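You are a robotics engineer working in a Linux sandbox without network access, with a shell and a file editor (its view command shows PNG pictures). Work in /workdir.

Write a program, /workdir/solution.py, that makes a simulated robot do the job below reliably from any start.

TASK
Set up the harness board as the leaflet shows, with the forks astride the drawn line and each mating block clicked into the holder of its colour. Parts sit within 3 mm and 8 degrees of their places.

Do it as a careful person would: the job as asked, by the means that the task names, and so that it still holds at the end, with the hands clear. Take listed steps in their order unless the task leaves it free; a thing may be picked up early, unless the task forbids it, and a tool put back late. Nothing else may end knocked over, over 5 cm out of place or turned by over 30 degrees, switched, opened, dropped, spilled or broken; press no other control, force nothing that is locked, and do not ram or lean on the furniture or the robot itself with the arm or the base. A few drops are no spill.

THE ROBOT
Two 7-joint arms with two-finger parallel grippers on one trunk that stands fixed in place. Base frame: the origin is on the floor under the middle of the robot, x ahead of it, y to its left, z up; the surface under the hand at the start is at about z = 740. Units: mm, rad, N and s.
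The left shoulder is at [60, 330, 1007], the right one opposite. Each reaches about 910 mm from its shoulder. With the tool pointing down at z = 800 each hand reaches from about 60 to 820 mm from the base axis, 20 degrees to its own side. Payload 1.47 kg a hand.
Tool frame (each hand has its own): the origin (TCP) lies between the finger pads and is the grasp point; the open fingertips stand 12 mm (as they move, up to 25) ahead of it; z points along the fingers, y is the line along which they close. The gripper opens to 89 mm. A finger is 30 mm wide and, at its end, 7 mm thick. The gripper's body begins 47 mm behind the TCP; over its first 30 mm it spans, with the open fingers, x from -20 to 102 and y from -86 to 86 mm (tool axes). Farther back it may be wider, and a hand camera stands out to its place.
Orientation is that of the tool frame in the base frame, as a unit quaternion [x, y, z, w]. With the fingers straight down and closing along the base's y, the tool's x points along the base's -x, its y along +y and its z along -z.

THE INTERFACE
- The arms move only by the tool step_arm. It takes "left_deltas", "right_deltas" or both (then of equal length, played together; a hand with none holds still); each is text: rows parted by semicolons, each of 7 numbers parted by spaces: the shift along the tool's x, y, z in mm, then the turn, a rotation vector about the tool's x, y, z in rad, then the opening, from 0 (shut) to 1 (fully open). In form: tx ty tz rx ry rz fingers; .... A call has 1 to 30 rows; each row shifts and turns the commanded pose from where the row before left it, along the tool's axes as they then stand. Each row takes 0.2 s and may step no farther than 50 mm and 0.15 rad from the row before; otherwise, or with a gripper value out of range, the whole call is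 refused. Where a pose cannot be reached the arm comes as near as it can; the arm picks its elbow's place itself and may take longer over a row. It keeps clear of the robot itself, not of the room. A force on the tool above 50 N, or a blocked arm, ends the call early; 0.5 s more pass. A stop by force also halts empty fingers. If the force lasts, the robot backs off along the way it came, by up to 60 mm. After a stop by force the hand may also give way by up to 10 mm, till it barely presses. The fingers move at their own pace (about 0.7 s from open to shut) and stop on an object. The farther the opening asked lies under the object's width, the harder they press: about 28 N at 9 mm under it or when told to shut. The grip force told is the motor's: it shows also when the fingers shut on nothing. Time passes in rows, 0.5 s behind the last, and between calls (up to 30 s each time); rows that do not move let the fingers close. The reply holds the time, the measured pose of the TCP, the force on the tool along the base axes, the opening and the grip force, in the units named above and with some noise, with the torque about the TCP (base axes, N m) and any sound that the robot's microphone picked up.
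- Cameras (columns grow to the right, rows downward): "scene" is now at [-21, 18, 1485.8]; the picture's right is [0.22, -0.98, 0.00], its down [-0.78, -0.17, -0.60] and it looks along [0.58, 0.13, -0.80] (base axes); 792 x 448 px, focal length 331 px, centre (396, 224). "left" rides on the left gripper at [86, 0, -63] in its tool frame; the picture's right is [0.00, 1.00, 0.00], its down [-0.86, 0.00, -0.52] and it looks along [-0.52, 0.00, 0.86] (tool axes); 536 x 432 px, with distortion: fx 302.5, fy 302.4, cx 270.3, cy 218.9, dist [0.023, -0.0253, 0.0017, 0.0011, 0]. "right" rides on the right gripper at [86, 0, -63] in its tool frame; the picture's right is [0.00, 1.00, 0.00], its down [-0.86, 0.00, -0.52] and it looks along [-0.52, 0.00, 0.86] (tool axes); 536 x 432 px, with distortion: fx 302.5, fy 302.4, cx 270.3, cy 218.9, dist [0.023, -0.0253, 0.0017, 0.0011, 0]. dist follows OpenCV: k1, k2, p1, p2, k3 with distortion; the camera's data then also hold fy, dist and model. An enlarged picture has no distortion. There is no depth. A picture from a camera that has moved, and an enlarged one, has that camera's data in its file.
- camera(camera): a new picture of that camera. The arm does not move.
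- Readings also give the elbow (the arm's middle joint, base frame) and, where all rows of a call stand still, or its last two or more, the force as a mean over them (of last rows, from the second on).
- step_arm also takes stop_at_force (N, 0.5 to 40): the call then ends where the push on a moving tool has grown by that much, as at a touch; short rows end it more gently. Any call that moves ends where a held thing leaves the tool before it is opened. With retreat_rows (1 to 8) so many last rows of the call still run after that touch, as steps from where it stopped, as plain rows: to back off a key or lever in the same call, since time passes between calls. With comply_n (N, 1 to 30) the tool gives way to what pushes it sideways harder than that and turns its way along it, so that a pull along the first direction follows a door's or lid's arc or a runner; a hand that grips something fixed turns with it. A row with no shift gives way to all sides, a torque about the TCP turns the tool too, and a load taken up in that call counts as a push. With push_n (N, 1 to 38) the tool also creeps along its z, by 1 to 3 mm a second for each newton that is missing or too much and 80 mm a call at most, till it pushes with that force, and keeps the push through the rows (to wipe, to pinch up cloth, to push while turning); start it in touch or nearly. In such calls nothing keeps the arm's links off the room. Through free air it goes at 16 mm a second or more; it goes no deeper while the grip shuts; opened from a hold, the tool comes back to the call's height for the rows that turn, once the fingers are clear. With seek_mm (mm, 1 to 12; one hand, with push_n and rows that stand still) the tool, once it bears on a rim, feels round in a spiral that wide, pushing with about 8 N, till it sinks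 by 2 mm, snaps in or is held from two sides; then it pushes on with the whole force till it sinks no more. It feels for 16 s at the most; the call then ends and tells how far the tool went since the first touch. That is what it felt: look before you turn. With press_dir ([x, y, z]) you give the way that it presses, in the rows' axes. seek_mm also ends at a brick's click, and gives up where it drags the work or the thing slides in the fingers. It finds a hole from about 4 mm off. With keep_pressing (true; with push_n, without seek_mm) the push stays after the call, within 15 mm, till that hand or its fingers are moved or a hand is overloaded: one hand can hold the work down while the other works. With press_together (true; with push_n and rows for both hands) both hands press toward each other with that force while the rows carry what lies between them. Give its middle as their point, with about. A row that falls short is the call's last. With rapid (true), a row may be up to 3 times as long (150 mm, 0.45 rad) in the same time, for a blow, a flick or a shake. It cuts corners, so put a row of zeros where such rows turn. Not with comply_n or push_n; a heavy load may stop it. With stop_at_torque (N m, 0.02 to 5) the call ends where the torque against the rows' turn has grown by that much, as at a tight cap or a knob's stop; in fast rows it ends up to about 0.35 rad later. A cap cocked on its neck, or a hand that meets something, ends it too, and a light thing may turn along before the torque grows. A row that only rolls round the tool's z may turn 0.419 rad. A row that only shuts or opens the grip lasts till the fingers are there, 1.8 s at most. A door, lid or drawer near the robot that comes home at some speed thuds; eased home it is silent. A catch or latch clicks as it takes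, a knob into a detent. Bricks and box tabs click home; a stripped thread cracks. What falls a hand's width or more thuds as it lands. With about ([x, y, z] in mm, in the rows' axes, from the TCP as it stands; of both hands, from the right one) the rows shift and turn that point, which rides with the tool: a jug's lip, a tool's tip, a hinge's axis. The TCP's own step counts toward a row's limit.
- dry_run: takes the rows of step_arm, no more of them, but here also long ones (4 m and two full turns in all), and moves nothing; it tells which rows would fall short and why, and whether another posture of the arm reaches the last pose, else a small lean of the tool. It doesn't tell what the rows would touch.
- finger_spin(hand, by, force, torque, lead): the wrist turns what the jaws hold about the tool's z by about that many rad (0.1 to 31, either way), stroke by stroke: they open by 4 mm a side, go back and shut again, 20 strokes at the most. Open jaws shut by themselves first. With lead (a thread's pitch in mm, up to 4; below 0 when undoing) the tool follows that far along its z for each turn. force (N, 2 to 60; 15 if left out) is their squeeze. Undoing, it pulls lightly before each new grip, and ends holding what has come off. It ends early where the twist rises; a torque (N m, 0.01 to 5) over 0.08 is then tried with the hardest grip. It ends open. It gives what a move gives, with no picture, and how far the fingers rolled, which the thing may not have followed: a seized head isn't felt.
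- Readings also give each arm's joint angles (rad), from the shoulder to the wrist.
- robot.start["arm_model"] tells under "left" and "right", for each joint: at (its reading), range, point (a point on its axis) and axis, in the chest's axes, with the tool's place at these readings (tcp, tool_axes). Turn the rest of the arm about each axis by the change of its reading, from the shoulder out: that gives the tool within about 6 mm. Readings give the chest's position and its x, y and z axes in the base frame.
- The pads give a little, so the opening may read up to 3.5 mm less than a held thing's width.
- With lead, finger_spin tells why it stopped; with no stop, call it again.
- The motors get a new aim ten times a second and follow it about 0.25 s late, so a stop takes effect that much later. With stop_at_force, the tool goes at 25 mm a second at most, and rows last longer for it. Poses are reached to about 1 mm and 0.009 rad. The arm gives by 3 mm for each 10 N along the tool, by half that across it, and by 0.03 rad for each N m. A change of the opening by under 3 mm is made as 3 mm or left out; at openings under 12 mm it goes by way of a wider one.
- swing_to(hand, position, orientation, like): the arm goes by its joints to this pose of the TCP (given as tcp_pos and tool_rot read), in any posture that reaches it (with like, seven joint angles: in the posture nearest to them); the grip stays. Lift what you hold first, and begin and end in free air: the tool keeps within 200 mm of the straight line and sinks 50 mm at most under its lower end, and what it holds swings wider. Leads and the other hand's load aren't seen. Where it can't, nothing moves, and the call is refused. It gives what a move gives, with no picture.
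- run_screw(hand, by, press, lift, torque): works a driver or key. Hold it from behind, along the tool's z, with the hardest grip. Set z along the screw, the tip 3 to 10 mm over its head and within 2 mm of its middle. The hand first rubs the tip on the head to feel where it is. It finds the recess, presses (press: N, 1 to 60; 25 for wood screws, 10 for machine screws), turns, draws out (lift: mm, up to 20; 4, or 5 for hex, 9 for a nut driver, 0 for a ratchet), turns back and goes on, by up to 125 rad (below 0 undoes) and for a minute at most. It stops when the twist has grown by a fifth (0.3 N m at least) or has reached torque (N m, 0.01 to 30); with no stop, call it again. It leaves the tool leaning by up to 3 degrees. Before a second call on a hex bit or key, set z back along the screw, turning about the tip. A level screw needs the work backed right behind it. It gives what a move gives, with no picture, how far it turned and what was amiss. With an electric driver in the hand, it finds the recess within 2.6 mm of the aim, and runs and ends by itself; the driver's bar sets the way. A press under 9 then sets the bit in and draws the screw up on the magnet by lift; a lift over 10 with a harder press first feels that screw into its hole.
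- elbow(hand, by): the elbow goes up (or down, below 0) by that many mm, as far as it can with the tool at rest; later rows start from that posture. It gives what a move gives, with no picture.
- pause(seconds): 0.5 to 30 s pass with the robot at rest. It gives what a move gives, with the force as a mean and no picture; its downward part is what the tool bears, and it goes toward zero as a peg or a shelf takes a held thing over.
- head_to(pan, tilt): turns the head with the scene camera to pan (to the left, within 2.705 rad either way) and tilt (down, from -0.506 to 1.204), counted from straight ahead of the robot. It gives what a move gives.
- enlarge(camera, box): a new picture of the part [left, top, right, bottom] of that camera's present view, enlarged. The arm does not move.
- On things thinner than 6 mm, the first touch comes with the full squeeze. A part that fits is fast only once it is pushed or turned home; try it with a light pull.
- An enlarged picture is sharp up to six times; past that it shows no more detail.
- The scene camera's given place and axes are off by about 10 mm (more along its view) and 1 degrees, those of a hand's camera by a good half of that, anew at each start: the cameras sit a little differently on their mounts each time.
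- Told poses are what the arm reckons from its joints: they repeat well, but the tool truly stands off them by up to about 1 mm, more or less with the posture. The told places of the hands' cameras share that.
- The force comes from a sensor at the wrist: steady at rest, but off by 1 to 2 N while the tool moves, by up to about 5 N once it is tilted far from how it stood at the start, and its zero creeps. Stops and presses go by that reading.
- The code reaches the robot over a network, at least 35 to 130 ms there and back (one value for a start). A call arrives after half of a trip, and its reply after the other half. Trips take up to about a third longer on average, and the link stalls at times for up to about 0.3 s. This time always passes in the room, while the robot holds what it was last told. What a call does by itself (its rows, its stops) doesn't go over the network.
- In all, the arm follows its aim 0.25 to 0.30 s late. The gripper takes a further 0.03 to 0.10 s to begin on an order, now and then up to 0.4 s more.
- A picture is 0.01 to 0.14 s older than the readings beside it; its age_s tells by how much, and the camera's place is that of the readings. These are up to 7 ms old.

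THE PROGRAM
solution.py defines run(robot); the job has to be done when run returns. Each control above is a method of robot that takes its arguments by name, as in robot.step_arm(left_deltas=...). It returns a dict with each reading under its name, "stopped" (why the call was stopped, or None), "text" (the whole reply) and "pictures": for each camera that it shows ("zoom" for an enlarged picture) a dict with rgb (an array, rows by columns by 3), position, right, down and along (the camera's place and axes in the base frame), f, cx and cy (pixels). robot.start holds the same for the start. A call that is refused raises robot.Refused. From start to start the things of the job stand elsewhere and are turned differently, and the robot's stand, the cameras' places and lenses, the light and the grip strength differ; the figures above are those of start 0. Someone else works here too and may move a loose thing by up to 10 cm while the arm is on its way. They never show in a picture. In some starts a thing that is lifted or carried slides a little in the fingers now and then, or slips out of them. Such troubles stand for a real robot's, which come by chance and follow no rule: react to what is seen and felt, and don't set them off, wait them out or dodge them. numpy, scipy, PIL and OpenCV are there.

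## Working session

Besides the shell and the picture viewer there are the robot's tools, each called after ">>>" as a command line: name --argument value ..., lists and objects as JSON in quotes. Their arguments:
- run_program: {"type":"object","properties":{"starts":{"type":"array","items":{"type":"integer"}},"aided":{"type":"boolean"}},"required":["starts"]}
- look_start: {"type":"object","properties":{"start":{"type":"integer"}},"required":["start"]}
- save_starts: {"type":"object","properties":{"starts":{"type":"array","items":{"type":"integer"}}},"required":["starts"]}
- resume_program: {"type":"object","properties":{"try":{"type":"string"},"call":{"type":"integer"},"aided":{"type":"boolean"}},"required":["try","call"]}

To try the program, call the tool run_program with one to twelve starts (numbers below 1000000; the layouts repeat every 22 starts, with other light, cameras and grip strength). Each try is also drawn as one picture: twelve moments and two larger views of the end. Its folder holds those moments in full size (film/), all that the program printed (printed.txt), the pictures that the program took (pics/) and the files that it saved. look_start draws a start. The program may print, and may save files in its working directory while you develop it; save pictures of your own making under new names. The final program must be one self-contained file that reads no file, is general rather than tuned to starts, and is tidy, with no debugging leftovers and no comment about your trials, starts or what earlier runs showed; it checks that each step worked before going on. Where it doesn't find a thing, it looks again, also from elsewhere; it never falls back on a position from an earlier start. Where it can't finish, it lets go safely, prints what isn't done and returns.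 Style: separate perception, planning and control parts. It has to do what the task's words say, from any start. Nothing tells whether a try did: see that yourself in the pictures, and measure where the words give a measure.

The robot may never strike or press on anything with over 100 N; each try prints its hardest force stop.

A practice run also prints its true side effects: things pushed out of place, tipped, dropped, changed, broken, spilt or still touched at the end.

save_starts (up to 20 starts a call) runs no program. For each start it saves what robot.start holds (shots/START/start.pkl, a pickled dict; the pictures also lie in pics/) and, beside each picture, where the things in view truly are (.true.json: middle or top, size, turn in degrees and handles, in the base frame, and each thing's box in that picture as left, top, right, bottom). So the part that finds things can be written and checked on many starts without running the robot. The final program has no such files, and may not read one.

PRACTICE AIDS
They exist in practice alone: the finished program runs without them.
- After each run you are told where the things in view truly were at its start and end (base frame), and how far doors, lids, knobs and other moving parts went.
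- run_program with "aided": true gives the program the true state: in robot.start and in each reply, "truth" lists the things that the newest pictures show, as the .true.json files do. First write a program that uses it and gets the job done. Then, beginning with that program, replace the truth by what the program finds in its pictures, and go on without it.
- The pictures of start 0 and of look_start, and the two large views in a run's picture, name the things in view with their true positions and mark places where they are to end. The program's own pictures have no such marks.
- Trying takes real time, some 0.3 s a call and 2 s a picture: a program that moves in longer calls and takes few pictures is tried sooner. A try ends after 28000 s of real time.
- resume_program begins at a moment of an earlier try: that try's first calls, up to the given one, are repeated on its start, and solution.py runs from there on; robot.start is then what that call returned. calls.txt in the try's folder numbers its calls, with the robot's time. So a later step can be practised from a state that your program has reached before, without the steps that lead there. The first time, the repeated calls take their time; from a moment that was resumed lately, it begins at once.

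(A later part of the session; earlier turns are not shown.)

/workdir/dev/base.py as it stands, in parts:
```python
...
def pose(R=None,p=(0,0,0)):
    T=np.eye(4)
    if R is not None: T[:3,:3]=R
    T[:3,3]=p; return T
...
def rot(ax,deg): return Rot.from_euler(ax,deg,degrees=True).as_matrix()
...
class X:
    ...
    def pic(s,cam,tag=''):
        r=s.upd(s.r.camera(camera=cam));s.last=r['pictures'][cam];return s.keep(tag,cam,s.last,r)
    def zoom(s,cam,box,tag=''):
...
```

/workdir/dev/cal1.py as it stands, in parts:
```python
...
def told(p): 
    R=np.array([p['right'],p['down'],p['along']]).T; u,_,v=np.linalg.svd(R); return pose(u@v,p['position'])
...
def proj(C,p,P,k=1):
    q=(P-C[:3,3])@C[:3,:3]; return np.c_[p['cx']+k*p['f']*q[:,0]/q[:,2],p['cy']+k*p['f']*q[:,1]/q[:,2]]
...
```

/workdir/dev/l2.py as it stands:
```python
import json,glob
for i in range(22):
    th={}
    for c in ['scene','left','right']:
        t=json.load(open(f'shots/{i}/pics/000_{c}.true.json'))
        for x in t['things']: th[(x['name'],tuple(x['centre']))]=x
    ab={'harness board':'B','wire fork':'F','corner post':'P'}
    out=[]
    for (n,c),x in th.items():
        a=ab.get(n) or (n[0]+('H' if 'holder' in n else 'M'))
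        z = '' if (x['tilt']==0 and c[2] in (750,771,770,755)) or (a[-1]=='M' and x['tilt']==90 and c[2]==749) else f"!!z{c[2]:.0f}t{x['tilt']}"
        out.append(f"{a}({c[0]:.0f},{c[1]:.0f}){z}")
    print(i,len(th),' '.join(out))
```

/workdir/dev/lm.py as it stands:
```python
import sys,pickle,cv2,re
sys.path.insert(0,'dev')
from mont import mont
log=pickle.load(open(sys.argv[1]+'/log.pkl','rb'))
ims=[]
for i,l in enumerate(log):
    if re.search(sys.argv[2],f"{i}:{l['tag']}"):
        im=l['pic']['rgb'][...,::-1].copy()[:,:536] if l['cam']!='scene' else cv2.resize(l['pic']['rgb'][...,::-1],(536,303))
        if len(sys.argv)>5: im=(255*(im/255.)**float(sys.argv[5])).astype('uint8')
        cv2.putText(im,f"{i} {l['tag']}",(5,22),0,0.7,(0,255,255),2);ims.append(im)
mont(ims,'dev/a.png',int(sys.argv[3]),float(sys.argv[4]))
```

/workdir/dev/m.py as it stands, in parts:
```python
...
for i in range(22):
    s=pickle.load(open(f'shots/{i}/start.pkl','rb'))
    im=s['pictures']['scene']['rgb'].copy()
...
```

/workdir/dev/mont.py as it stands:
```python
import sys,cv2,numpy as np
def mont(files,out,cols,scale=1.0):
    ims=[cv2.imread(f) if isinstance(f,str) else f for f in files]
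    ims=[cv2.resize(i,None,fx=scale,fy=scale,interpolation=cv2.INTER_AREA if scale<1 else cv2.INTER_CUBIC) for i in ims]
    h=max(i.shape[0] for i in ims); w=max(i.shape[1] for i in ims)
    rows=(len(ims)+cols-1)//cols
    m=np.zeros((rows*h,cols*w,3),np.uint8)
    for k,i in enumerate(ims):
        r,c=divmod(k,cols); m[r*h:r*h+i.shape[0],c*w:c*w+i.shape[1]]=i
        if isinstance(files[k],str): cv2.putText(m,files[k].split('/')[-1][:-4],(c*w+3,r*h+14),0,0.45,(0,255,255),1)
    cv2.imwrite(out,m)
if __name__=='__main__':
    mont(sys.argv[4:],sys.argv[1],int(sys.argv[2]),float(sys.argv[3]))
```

>>> run_program --starts '[0]' --aided true

```text
start 0: the program ran to its end; ended at 67 s after 57 calls; force stops 0; side effects: none; picture: runs/011_start0/film.png
truly, at the start (base frame, mm): harness board middle [524.0, 71.0, 750.0], turned 169.0 degrees; wire fork middle [714.0, 413.0, 771.0], turned 70.0 degrees; wire fork middle [461.0, 428.0, 771.0], turned 162.0 degrees; wire fork middle [636.0, 433.0, 771.0], turned 2.0 degrees; wire fork middle [332.0, 281.0, 771.0], turned 0.0 degrees; wire fork middle [771.0, 409.0, 771.0], turned 12.0 degrees; corner post middle [441.0, 281.0, 770.0], turned -82.0 degrees; corner post middle [890.0, 388.0, 770.0], turned 47.0 degrees; corner post middle [746.0, 234.0, 770.0], turned -166.0 degrees; corner post middle [508.0, 266.0, 770.0], turned -112.0 degrees; green holder middle [458.0, -100.0, 755.0], turned 141.0 degrees; red holder middle [846.0, -183.0, 755.0], turned -164.0 degrees; blue holder middle [782.0, -173.0, 755.0], turned 98.0 degrees; green mating block middle [626.0, -302.0, 749.0], turned -32.0 degrees; red mating block middle [557.0, -250.0, 749.0], turned 56.0 degrees; blue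 mating block middle [738.0, -289.0, 749.0], turned -126.0 degrees
truly, at the end (base frame, mm): harness board middle [524.0, 71.0, 750.0], turned 169.0 degrees; wire fork middle [714.0, 413.0, 771.0], turned 70.0 degrees; wire fork middle [461.0, 428.0, 771.0], turned 162.0 degrees; wire fork middle [636.0, 433.0, 771.0], turned 2.0 degrees; wire fork middle [332.0, 281.0, 771.0], turned 0.0 degrees; wire fork middle [771.0, 409.0, 771.0], turned 12.0 degrees; corner post middle [441.0, 281.0, 770.0], turned -82.0 degrees; corner post middle [890.0, 388.0, 770.0], turned 47.0 degrees; corner post middle [746.0, 234.0, 770.0], turned -166.0 degrees; corner post middle [508.0, 266.0, 770.0], turned -112.0 degrees; green holder middle [450.0, 4.0, 761.0], turned 169.0 degrees; red holder middle [846.0, -183.0, 755.0], turned -164.0 degrees; blue holder middle [782.0, -173.0, 755.0], turned 98.0 degrees; green mating block middle [453.0, 7.0, 791.0], turned 169.0 degrees; red mating block middle [557.0, -250.0, 749.0], turned 56.0 degrees; blue mating block middle [738.0, -289.0, 749.0], turned -126.0 degrees
s much as was asked; the commanded pose now lies on the row's line, as far along as the tool got"]
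grip right 66 66.0 0.1 [0.4, -0.1, 0.0] None
   truth green holder [449.0, 4.0, 761.0] 169.0 0
other way
grip right 44 43.9 0.0 [0.1, -0.1, 0.0] None
   truth green mating block [626.0, -302.0, 749.0] -32.0 90
move right [ 619.8  -312.93  771.74] err [-0.22  0.43 -0.19] [-0.36 -0.14 -0.14] None F [0.0, -0.2, 0.8] q [-0.211, 0.513, 0.173, 2.033, 0.686, 0.49, 1.463]
grip right 12 27.9 28.1 [-0.1, -0.4, 1.3] None
refused it found no way there; nothing moved
move right [ 427.26 -380.    770.71] err [18.66 -5.8   8.55] [-3.93 -4.28 10.02] None F [-0.2, 0.1, 1.5] q [0.609, 1.045, -0.679, 2.876, -0.056, -1.651, 0.773]
move right [ 427.26 -380.    762.71] err [19.06 -7.    8.7 ] [-3.93 -4.18 10.01] None F [-0.1, -0.1, 1.7] q [0.33, 0.935, -0.428, 2.861, -0.052, -1.651, 0.501]
grip right 44 43.2 0.1 [-0.1, 0.0, 1.8] None
move right [ 427.26 -380.    916.71] err [20.94 14.5  18.19] [-3.84 -4.28 10.08] None F [-0.3, 0.0, 1.9] q [0.445, -0.222, -0.733, 3.108, -0.14, -0.834, 0.009]
   truth green mating block [463.0, -371.0, 755.0] 81.0 0
move right [ 463. -372.  779.] err [ 0.   0.  -0.1] [-0.   -0.11 -0.11] None F [-0.1, -0.4, 0.4] q [-0.12, 0.154, 0.016, 2.484, -0.005, 0.506, -0.101]
grip right 12 29.9 27.8 [0.0, -0.1, 0.0] None
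move right [449.34   2.92 819.  ] err [-0.04 -0.64  0.  ] [-0.23  0.1  -0.13] None F [-0.2, -0.4, -0.2] q [0.351, 0.361, 0.375, 2.061, -0.197, 0.749, -0.532]
0 [448.5, 3.6, 817.8] [-0.3, -0.3, 0.2] []
1 [448.5, 3.6, 816.5] [-0.1, -0.3, 0.0] []
2 [448.8, 4.0, 815.1] [-0.2, -0.3, 0.0] []
3 [449.1, 4.1, 814.5] [-0.4, -0.7, 2.1] []
4 [449.2, 4.2, 814.5] [-1.2, -1.4, 4.6] []
5 [450.4, 4.9, 814.2] [0.2, 0.2, 4.9] []
6 [450.3, 4.9, 814.1] [-0.4, -0.8, 8.2] []
7 [450.3, 4.9, 814.1] [-1.1, -1.6, 10.2] []
8 [450.3, 4.9, 814.1] [-2.5, -2.7, 14.0] []
9 [450.4, 5.0, 814.1] [-3.3, -3.4, 16.1] []
10 [450.6, 5.1, 814.1] [-4.8, -5.1, 20.0] []
11 [450.8, 5.2, 814.0] [-5.3, -5.5, 21.8] []
12 [451.5, 5.6, 813.9] [-6.2, -6.3, 24.8] []
13 [451.7, 5.7, 813.9] [-6.2, -7.0, 26.7] []
14 [452.0, 6.2, 813.9] [-7.1, -7.9, 30.0] []
15 [452.1, 6.2, 813.9] [-6.7, -7.1, 31.3] []
16 [452.2, 6.3, 813.6] [-7.9, -8.1, 34.2] []
grip right 44 44.5 0.0 [-0.1, -0.2, 0.1] None
move right [449.34   3.92 893.5 ] err [-0.42 -0.47 -1.6 ] [-0.16  0.02  0.12] None F [-0.3, -0.4, 0.0] q [0.325, 0.236, 0.41, 1.986, -0.117, 0.941, -0.585]
   truth green mating block [453.0, 7.0, 791.0] 169.0 0
```

```bash
cd /workdir; python3 dev/lm.py runs/011_start0 '.' 5 0.6 0.8
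```

```text
(no output)
```

View /workdir/dev/a.png

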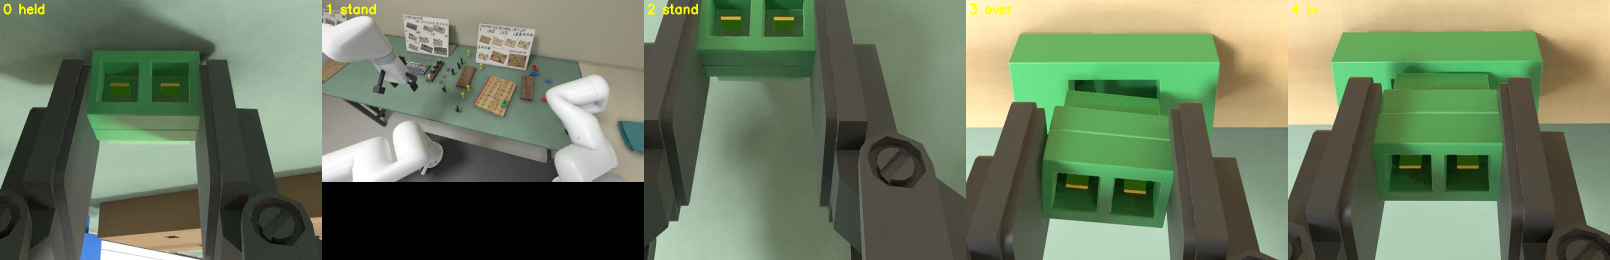

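```bash
cd /workdir; cat > dev/t.py <<'E'
import sys; sys.path.insert(0,'dev')
from cal1 import *
import json
p=json.load(open('runs/003_start0/pics/001_zoom.json'));C=told(p)
uv=np.array([[133,357],[558,423],[641,79],[164,27]],float)
def res(v):
    T=pose(rot('z',v[2])@rot('y',v[3]),[v[0],v[1],742]);P=np.array([[0,v[4]/2,0],[0,-v[4]/2,0],[0,-v[4]/2,v[5]],[0,v[4]/2,v[5]]])@T[:3,:3].T+T[:3,3]
    return (proj(C,p,P)-uv).ravel()
s=least_squares(res,[800,0,0,20,400,300]);print(s.x,s.fun)
# colour stats
import matplotlib; matplotlib.use('Agg'); import matplotlib.pyplot as plt
fig,ax=plt.subplots(1,2,figsize=(16,8))
col={'wire fork':'k','corner post':'y','harness board':'orange'}
for i in range(22):
    st=pickle.load(open(f'shots/{i}/start.pkl','rb'))
    for c in ('scene','left','right'):
        im=st['pictures'][c]['rgb'].astype(float)+4;L=np.log(im)
        a=L[...,0]-L[...,1];b=L[...,2]-L[...,1];m=(a<-0.12)&(a>-0.6)&(b<0)&(b>-0.5)
        ref=np.median(L[m],0);print(np.exp(ref).round(),end=' ') if i<8 else 0
        N=L-ref
        for t in json.load(open(f'shots/{i}/pics/000_{c}.true.json'))['things']:
            if 'box' not in t: continue
            l,u,r,d=t['box'];w,h=r-l,d-u
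            if min(w,h)<9: continue
            px=N[max(u+h//3,0):d-h//3,max(l+w//3,0):r-w//3].reshape(-1,3)
            if not len(px): continue
            px=px[np.random.randint(len(px),size=12)];k=col.get(t['name'],t['name'][0])
            ax[0].scatter(px[:,0]-px[:,1],px[:,2]-px[:,1],c=k,s=3);ax[1].scatter(px[:,0]-px[:,1],px[:,1],c=k,s=3)
        px=N[m];px=px[np.random.randint(len(px),size=100)];ax[0].scatter(px[:,0]-px[:,1],px[:,2]-px[:,1],c='c',s=3);ax[1].scatter(px[:,0]-px[:,1],px[:,1],c='c',s=3)
ax[0].grid();ax[1].grid();plt.tight_layout();plt.savefig('dev/a.png',dpi=90)
E
python3 dev/t.py
```

```text
[794.91  56.01  -0.15  31.27 404.7  289.5 ] [-0.06  0.65  0.14 -0.6  -0.13  0.79  0.06 -0.85]Traceback (most recent call last):
  File "/workdir/dev/t.py", line 11, in <module>
    import matplotlib; matplotlib.use('Agg'); import matplotlib.pyplot as plt
    ^^^^^^^^^^^^^^^^^
ModuleNotFoundError: No module named 'matplotlib'
```

```bash
cd /workdir; cat > dev/t.py <<'E'
import sys; sys.path.insert(0,'dev')
from cal1 import *
import json
im0=np.full((700,1400,3),255,np.uint8)
def sc(k,x,y,c):
    for a,b in zip(x,y): cv2.circle(im0,(int(k*700+350+a*130),int(350-b*130)),1,c,-1)
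for k in (0,1):
    for v in np.arange(-2.5,2.6,0.5):
        cv2.line(im0,(int(k*700+350+v*130),0),(int(k*700+350+v*130),700),(220,220,220) if v else (120,120,120),1);cv2.line(im0,(k*700,int(350-v*130)),(k*700+700,int(350-v*130)),(220,220,220) if v else (120,120,120),1)
col={'wire fork':(0,0,0),'corner post':(0,200,200),'harness board':(0,120,255),'r':(0,0,255),'g':(0,160,0),'b':(255,0,0)}
for i in range(22):
    st=pickle.load(open(f'shots/{i}/start.pkl','rb'))
    for c in ('scene','left','right'):
        im=st['pictures'][c]['rgb'].astype(float)+4;L=np.log(im)
        a=L[...,0]-L[...,1];b=L[...,2]-L[...,1];m=(a<-0.12)&(a>-0.6)&(b<0)&(b>-0.5)
        ref=np.median(L[m],0);print(np.exp(ref).round(),end=' ') if i<8 else 0
        N=L-ref
        for t in json.load(open(f'shots/{i}/pics/000_{c}.true.json'))['things']:
            if 'box' not in t: continue
            l,u,r,d=t['box'];w,h=r-l,d-u
            if min(w,h)<9: continue
            px=N[max(u+h//3,0):d-h//3,max(l+w//3,0):r-w//3].reshape(-1,3)
            if not len(px): continue
            px=px[np.random.randint(len(px),size=12)];k=col.get(t['name']) or col[t['name'][0]]
            sc(0,px[:,0]-px[:,1],px[:,2]-px[:,1],k);sc(1,px[:,0]-px[:,1],px[:,1],k)
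        px=N[m];px=px[np.random.randint(len(px),size=60)];sc(0,px[:,0]-px[:,1],px[:,2]-px[:,1],(255,200,0));sc(1,px[:,0]-px[:,1],px[:,1],(255,200,0))
cv2.imwrite('dev/a.png',im0)
E
python3 dev/t.py
```

```text
[ 99. 122. 103.] [125. 153. 130.] [115. 141. 118.] [ 82. 101.  87.] [ 96. 121. 106.] [110. 136. 116.] [80. 97. 80.] [118. 143. 117.] [116. 139. 114.] [ 97. 118. 101.] [123. 146. 124.] [127. 148. 124.] [ 99. 115.  93.] [106. 124. 101.] [119. 142. 115.] [ 85. 113. 103.] [107. 142. 128.] [102. 134. 120.] [ 92. 116.  97.] [113. 138. 116.] [103. 131. 112.] [ 88. 104.  87.] [110. 126. 103.] [84. 98. 80.] 
```

View /workdir/dev/a.png

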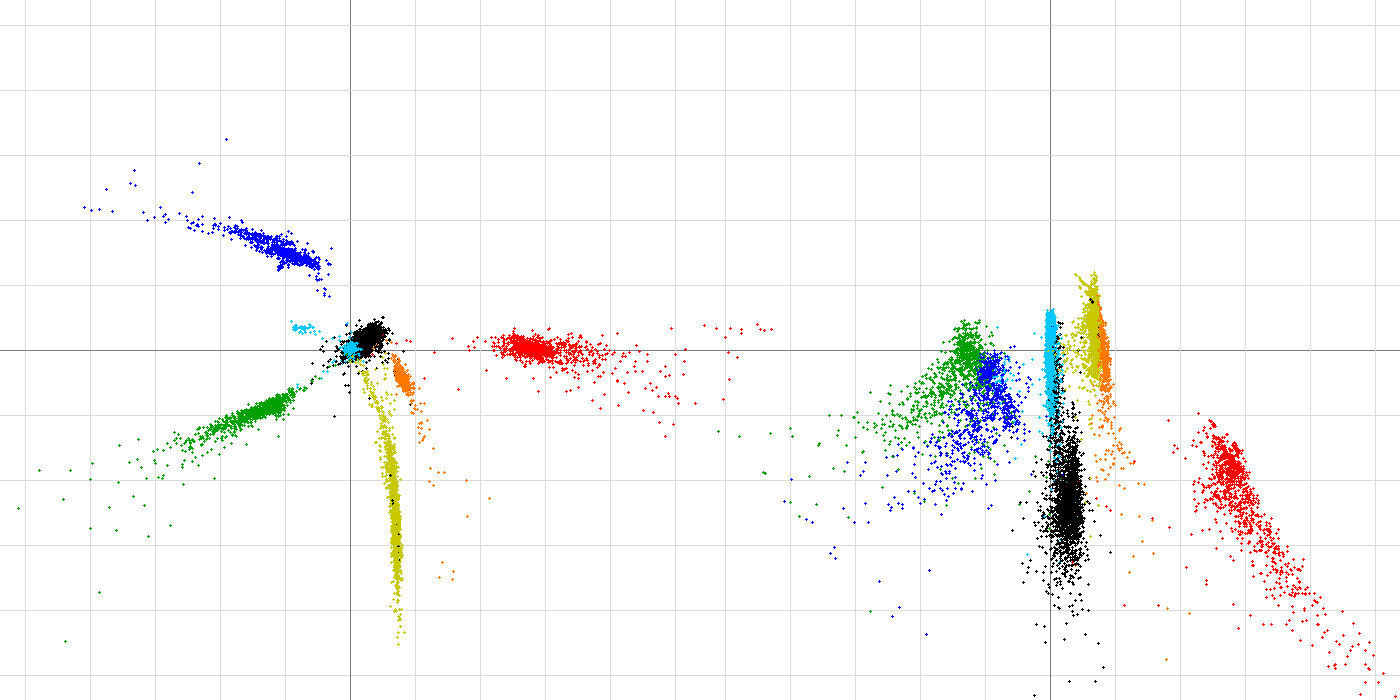

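```bash
cd /workdir && ls -la . dev runs && cat dev/base.py && cat dev/ik0.py
```

```text
.:
total 36
drwxr-xr-x  7 agent agent 4096 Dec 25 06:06 .
drwxr-xr-x 22 root  root  4096 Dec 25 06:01 ..
drwxr-xr-x  2 agent agent 4096 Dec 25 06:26 dev
drwxr-xr-x  2 agent agent 4096 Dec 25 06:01 pics
drwxr-xr-x 13 agent agent 4096 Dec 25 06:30 runs
drwxr-xr-x 24 agent agent 4096 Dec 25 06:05 shots
-rw-r--r--  1 agent agent 7990 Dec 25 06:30 solution.py
drwxr-xr-x  3 agent agent 4096 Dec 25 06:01 start0

dev:
total 11380
drwxr-xr-x 2 agent agent    4096 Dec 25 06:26 .
drwxr-xr-x 7 agent agent    4096 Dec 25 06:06 ..
-rw-r--r-- 1 agent agent   92915 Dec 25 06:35 a.png
-rw-r--r-- 1 agent agent  548018 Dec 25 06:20 b.png
-rw-r--r-- 1 agent agent    3157 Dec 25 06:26 base.py
-rw-r--r-- 1 agent agent    2168 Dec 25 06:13 cal1.py
-rw-r--r-- 1 agent agent    1117 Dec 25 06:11 e1.py
-rw-r--r-- 1 agent agent    1826 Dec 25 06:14 e2.py
-rw-r--r-- 1 agent agent    1523 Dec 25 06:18 e3.py
-rw-r--r-- 1 agent agent    2315 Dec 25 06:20 e4.py
-rw-r--r-- 1 agent agent    2428 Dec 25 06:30 e5.py
-rw-r--r-- 1 agent agent    2405 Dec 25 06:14 ik0.py
-rw-r--r-- 1 agent agent    1081 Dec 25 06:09 kin0.py
-rw-r--r-- 1 agent agent     616 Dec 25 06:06 l2.py
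-rw-r--r-- 1 agent agent   25693 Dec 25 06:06 layouts.txt
-rw-r--r-- 1 agent agent     557 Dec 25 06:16 lm.py
-rw-r--r-- 1 agent agent     782 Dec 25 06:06 m.py
-rw-r--r-- 1 agent agent 2951186 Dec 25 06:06 m0.png
-rw-r--r-- 1 agent agent 2933642 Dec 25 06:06 m1.png
-rw-r--r-- 1 agent agent 2999817 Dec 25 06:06 m2.png
-rw-r--r-- 1 agent agent 2018576 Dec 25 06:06 m3.png
-rw-r--r-- 1 agent agent     732 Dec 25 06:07 mont.py
-rw-r--r-- 1 agent agent    1467 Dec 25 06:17 rect.py
-rw-r--r-- 1 agent agent    1629 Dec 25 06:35 t.py

runs:
total 52
drwxr-xr-x 13 agent agent 4096 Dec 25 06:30 .
drwxr-xr-x  7 agent agent 4096 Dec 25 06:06 ..
drwxr-xr-x  4 agent agent 4096 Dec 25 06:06 003_start0
drwxr-xr-x  4 agent agent 4096 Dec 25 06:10 004_start1
drwxr-xr-x  4 agent agent 4096 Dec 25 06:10 004_start2
drwxr-xr-x  4 agent agent 4096 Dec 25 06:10 004_start6
drwxr-xr-x  4 agent agent 4096 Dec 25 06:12 005_start0
drwxr-xr-x  4 agent agent 4096 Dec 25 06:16 006_start0
drwxr-xr-x  4 agent agent 4096 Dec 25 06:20 007_start0
drwxr-xr-x  4 agent agent 4096 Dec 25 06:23 008_start0
drwxr-xr-x  4 agent agent 4096 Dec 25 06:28 009_start0
drwxr-xr-x  4 agent agent 4096 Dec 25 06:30 010_start0
drwxr-xr-x  4 agent agent 4096 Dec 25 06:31 011_start0
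import numpy as np, cv2, pickle
from scipy.spatial.transform import Rotation as Rot
np.set_printoptions(precision=2,suppress=True,linewidth=150)
def pose(R=None,p=(0,0,0)):
    T=np.eye(4)
    if R is not None: T[:3,:3]=R
    T[:3,3]=p; return T
def inv(T): return pose(T[:3,:3].T,-T[:3,:3].T@T[:3,3])
def rot(ax,deg): return Rot.from_euler(ax,deg,degrees=True).as_matrix()
DOWN=np.diag([-1.,1,-1])
def tool(p,yaw=0,tilt=0): return pose(rot('z',yaw)@DOWN@rot('y',tilt),p)
class X:
    def __init__(s,robot):
        s.r=robot;s.st=dict(robot.start);s.op={'left':1,'right':1};s.log=[];s.cmd={h:s.T(h) for h in s.op}
    def upd(s,r):
        s.st.update(r);return r
    def T(s,h): return pose(Rot.from_quat(s.st[h+'_tool_rot']).as_matrix(),s.st[h+'_tcp_pos'])
    def rows(s,A,B,op,step=30,ang=0.12,n=None):
        D=inv(A)@B;w=Rot.from_matrix(D[:3,:3]).as_rotvec()
        n=n or int(max(1,np.ceil(np.linalg.norm(D[:3,3])/step),np.ceil(np.linalg.norm(w)/ang)))
        out=[]
        for i in range(n):
            t=Rot.from_rotvec(w*i/n).as_matrix().T@D[:3,3]/n
            out.append('%.3f %.3f %.3f %.5f %.5f %.5f %.4f'%(*t,*(w/n),op))
        return out
    def move(s,h,B,step=30,say=False,**kw):
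        rows=s.rows(s.cmd[h],B,s.op[h],step)
        for i in range(0,len(rows),30):
            r=s.upd(s.r.step_arm(**{h+'_deltas':';'.join(rows[i:i+30])},**kw))
        E=inv(B)@s.T(h);s.cmd[h]=s.T(h) if r['stopped'] else B.copy()
        if say or r['stopped'] or np.linalg.norm(E[:3,3])>1.5: print('move',h,B[:3,3],'err',E[:3,3],np.degrees(Rot.from_matrix(E[:3,:3]).as_rotvec()),r['stopped'],'F',r[h+'_wrist_force'],'q',r[h+'_joint angles'])
        return r
    def swing(s,h,B,like=None):
        kw={} if like is None else {'like':list(like)}
        try: r=s.upd(s.r.swing_to(hand=h,position=[float(v) for v in B[:3,3]],orientation=[float(v) for v in Rot.from_matrix(B[:3,:3]).as_quat()],**kw))
        except s.r.Refused as e: print('refused',e); return None
        s.cmd[h]=B.copy();return r
    def grip(s,h,w):
        s.op[h]=w/89
        r=s.upd(s.r.step_arm(**{h+'_deltas':'0 0 0 0 0 0 %.4f'%s.op[h]}))
        print('grip',h,w,r[h+'_width'],r[h+'_grip_force'],r[h+'_wrist_force'],r['stopped']);return r
    def keep(s,tag,cam,p,r):
        s.log.append(dict(tag=tag,cam=cam,pic=p,left=s.T('left'),right=s.T('right'),wl=s.st['left_width'],wr=s.st['right_width'],truth=r.get('truth')))
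        return p
    def pic(s,cam,tag=''):
        r=s.upd(s.r.camera(camera=cam));s.last=r['pictures'][cam];return s.keep(tag,cam,s.last,r)
    def zoom(s,cam,box,tag=''):
        r=s.upd(s.r.enlarge(camera=cam,box=[int(round(b)) for b in box]));return s.keep(tag,cam,r['pictures']['zoom'],r)
    def zoom_at(s,cam,P,size,tag=''):
        C=s.T(cam)@CAM; q=(inv(C)@np.r_[P,1])[:3]
        u,v=270+302*q[0]/q[2],219+302*q[1]/q[2];hh=max(302*size/2/q[2],36);hw=hh*536/432
        u=np.clip(u,hw,536-hw);v=np.clip(v,hh,432-hh)
        return s.zoom(cam,[u-hw,v-hh,u+hw,v+hh],tag)
    def save(s): pickle.dump(s.log,open('log.pkl','wb'))
a=np.arcsin(0.5172)
CAM=pose(np.array([[0,1,0],[-np.cos(a),0,-np.sin(a)],[-np.sin(a),0,np.cos(a)]]).T,[86,0,-63])
LIM=np.array([[-3.05433, 3.05433], [-2.02458, 2.05949], [-3.05433, 3.05433], [-0.05236, 3.15905], [-3.05433, 3.05433], [-1.65806, 3.10669], [-3.05433, 3.05433]])
SH={'left':np.array([60,330,1007.]),'right':np.array([60,-330,1007.])}
SG={'left':np.array([-1,1,-1,1,-1,1,-1.]),'right':np.ones(7)}
def rz(a):
    a=np.asarray(a,float);c,s,o,l=np.cos(a),np.sin(a),0*a,0*a+1;return np.stack([c,-s,o,s,c,o,o,o,l],-1).reshape(a.shape+(3,3))
def ry(a):
    a=np.asarray(a,float);c,s,o,l=np.cos(a),np.sin(a),0*a,0*a+1;return np.stack([c,o,s,o,l,o,-s,o,c],-1).reshape(a.shape+(3,3))
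FL=np.diag([-1.,-1,1])
def fk(h,q):
    q=np.asarray(q)*SG[h];R3=rz(q[0])@ry(q[1])@rz(q[2]);E=SH[h]+R3@[52.5,0,293];R4=R3@ry(q[3]);W=E+R4@[-77.5,0,342.5];R6=R4@rz(q[4])@ry(q[5])
    return pose(R6@rz(q[6])@FL,W+R6@[-76,0,246.8]),E,W
def ik_all(h,T):
    q7=np.linspace(-3.04,3.04,200);R6=T[:3,:3]@FL@rz(-q7);W=T[:3,3]-SH[h]-R6@[-76,0,246.8];d=np.linalg.norm(W,axis=1)
    L1,L2=np.hypot(52.5,293),np.hypot(77.5,342.5);c=(d*d-L1*L1-L2*L2)/(2*L1*L2);ok=abs(c)<1
    q7,R6,W,d,c=q7[ok],R6[ok],W[ok],d[ok],c[ok];q4=0.39983+np.arccos(c)
    w3=np.array([52.5,0,293])+ry(q4)@[-77.5,0,342.5];th=np.arctan2(w3[:,0],w3[:,2]);w=W/d[:,None];a6=R6[:,:,1]
    al=(w*a6).sum(1);e1=a6-al[:,None]*w;m=np.linalg.norm(e1,axis=1)+1e-9;e1/=m[:,None];k=-al/np.tan(q4-th)/m;ok=abs(k)<1
    out=[];els=[]
    for s in (1,-1):
        n=k[:,None]*e1+s*np.sqrt(np.clip(1-k*k,0,1))[:,None]*np.cross(w,e1)
        R3=np.stack([n,np.cross(w,n),w],-1)@ry(-th);M=(R3@ry(q4)).transpose(0,2,1)@R6
        q5=np.arctan2(-M[:,0,1],M[:,1,1]);q6=np.arctan2(-M[:,2,0],M[:,2,2])
        for t in (1,-1):
            q=np.stack([np.arctan2(t*R3[:,1,2],t*R3[:,0,2]),t*np.arccos(np.clip(R3[:,2,2],-1,1)),np.arctan2(t*R3[:,2,1],-t*R3[:,2,0]),q4,q5,q6,q7],-1)*SG[h]
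            g=ok&(q>LIM[:,0]).all(1)&(q<LIM[:,1]).all(1);out.append(q[g]);els.append((SH[h]+R3@[52.5,0,293])[g])
    return np.vstack(out),np.vstack(els)
def ik(h,T):
    q,E=ik_all(h,T)
    if not len(q): return None
    mg=np.minimum(q-LIM[:,0],LIM[:,1]-q)
    c=-E[:,2]/100+(np.clip(0.5-mg,0,1)**2).sum(1)*8+0.15*(q[:,0]**2+q[:,2]**2+q[:,4]**2)
    return q[c.argmin()]
def go(x,h,T):
    q=ik(h,T)
    if q is None: print('no ik',h,T[:3,3]); return
    r=x.swing(h,T,[float(v) for v in q])
    if r and abs(np.array(r[h+'_joint angles'])-q).max()>0.2: print('posture',q,r[h+'_joint angles'])
    return r
```

```bash
cd /workdir && python3 dev/l2.py | head -120
```

```text
0 16 B(524,71) F(714,413) F(461,428) F(636,433) F(332,281) F(771,409) P(441,281) P(890,388) P(746,234) P(508,266) gH(458,-100) rH(846,-183) bH(782,-173) gM(626,-302) rM(557,-250) bM(738,-289)
1 16 B(525,-101) F(516,62)!!z747t93 F(440,174) F(731,58) F(424,79) F(518,305) P(275,51) P(771,187) P(641,259) P(377,37) gH(798,-403) rH(562,-506) bH(421,-277) gM(432,-357) rM(673,-358) bM(547,-424)
2 16 B(604,75) F(373,393) F(438,100) F(738,332) F(356,214) F(692,269) P(636,417) P(744,229) P(448,175) P(520,455) gH(765,-187)!!z758t10 rH(425,-47) bH(372,59) gM(304,-56) rM(431,-122) bM(690,-276)
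3 16 B(587,-60) F(412,32) F(309,-55) F(417,-76) F(730,-98) F(673,283) P(354,171) P(611,246) P(513,270) P(743,54) gH(784,-335) rH(516,-385)!!z753t90 bH(362,-360)!!z753t90 gM(727,-168) rM(598,-408) bM(401,-132)
4 16 B(488,66) F(557,205) F(376,248) F(688,378) F(720,209) F(729,324) P(508,387) P(814,314) P(636,365) P(439,264) gH(434,-223) rH(457,-91) bH(556,-315) gM(704,-315) rM(711,-84) bM(641,-280)
5 16 B(579,117) F(498,454) F(379,336) F(741,344) F(435,295) F(372,64) P(646,426) P(424,188) P(404,440) P(724,132) gH(482,-336) rH(692,-297) bH(799,-175) gM(720,43) rM(304,27) bM(686,-224)
6 16 B(687,90) F(822,264) F(624,432) F(769,416) F(427,226) F(722,434) P(540,261) P(493,148) P(842,320) P(493,311) gH(451,34) rH(487,-169) bH(591,-245) gM(833,47) rM(832,-259) bM(503,-27)
7 16 B(509,74) F(517,231) F(404,343) F(578,448) F(620,408) F(688,214) P(744,79) P(392,240) P(378,295) P(743,194) gH(411,-80) rH(539,-345) bH(640,-219) gM(607,-299) rM(744,22) bM(319,-28)
8 16 B(587,-60) F(750,91) F(413,189) F(735,225) F(583,335)!!z752t76 F(750,48) P(562,277)!!z750t89 P(433,8) P(374,40) P(402,230) gH(535,-396) rH(730,-82) bH(404,-108) gM(774,-330) rM(746,-178) bM(428,-419)
9 16 B(593,7) F(408,145) F(659,344) F(357,113) F(411,24) F(559,327) P(439,-79) P(790,242) P(714,325) P(734,91) gH(411,-198) rH(544,-354) bH(617,-369) gM(770,-340) rM(734,6) bM(446,-134)
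10 16 B(637,40) F(766,352) F(482,277) F(475,123) F(662,375) F(390,344) P(577,359) P(771,189) P(779,98) P(720,403) gH(778,-186) rH(432,-189) bH(516,-347) gM(504,-276) rM(691,-281) bM(588,-306)
11 16 B(428,-43) F(567,283) F(612,-71) F(884,144) F(665,-18) F(764,126) P(470,158) P(660,26) P(741,292) P(652,298) gH(758,-82) rH(752,-173) bH(526,-205) gM(670,-128) rM(507,-393) bM(417,-199)
12 16 B(637,40) F(787,380) F(786,336) F(553,376) F(487,121) F(775,171) P(773,260) P(416,307) P(612,366) P(748,217) gH(557,-330) rH(665,-188)!!z761t0 bH(388,-127) gM(716,-343) rM(483,-188) bM(662,-297)
13 16 B(481,-29) F(704,45) F(365,163) F(726,228)!!z747t93 F(495,135) F(669,-79) P(581,315) P(737,-2) P(634,331) P(750,321) gH(745,-299) rH(674,-316) bH(411,-258) gM(718,-75) rM(682,-160) bM(549,-399)
14 16 B(583,44) F(673,374) F(757,336) F(365,210) F(418,40) F(719,131) P(402,285) P(423,131) P(533,388) P(363,127) gH(474,-336) rH(409,-55) bH(411,-171) gM(477,-275) rM(570,-307) bM(674,-293)
15 16 B(603,51) F(374,70) F(732,243) F(455,52) F(394,316) F(639,383) P(795,318) P(753,354) P(361,123) P(742,121) gH(384,-235) rH(525,-312) bH(358,-57) gM(611,-386) rM(745,17) bM(335,-325)
16 16 B(597,74) F(446,466) F(344,229) F(783,393) F(721,329) F(586,449) P(385,395) P(459,409) P(545,398) P(392,224) gH(793,-186) rH(525,-261) bH(387,-190) gM(711,-259) rM(343,26) bM(604,-234)
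17 16 B(687,90) F(465,332) F(865,432) F(471,226) F(746,443) F(541,397) P(714,403)!!z750t89 P(552,216) P(845,343) P(830,112) gH(501,141) rH(720,-233) bH(516,28) gM(526,-87) rM(552,-282) bM(459,-126)
18 16 B(644,43) F(703,377)!!z747t93 F(448,170) F(795,283) F(523,363) F(482,77) P(749,350)!!z750t89 P(797,30) P(442,91) P(405,146) gH(438,-199) rH(824,-277) bH(681,-358) gM(471,-265) rM(588,-284) bM(477,-142)
19 16 B(636,-66) F(324,228) F(430,242) F(597,291) F(423,151) F(523,284) P(666,292) P(437,98) P(714,114) P(767,233) gH(385,-158) rH(444,-32) bH(393,-428) gM(332,-261) rM(621,-392) bM(564,-379)
20 16 B(589,29) F(348,200) F(364,276) F(630,399) F(406,331) F(763,303) P(761,356) P(395,46) P(421,102) P(730,261) gH(397,-13) rH(366,-95) bH(695,-280) gM(607,-285) rM(593,-352) bM(388,-164)
21 16 B(587,90) F(345,132) F(416,291) F(454,65) F(419,214) F(426,136) P(430,408) P(775,327) P(752,183) P(579,428) gH(371,-36) rH(670,-279) bH(756,-280) gM(587,-238) rM(729,77) bM(390,-121)
```

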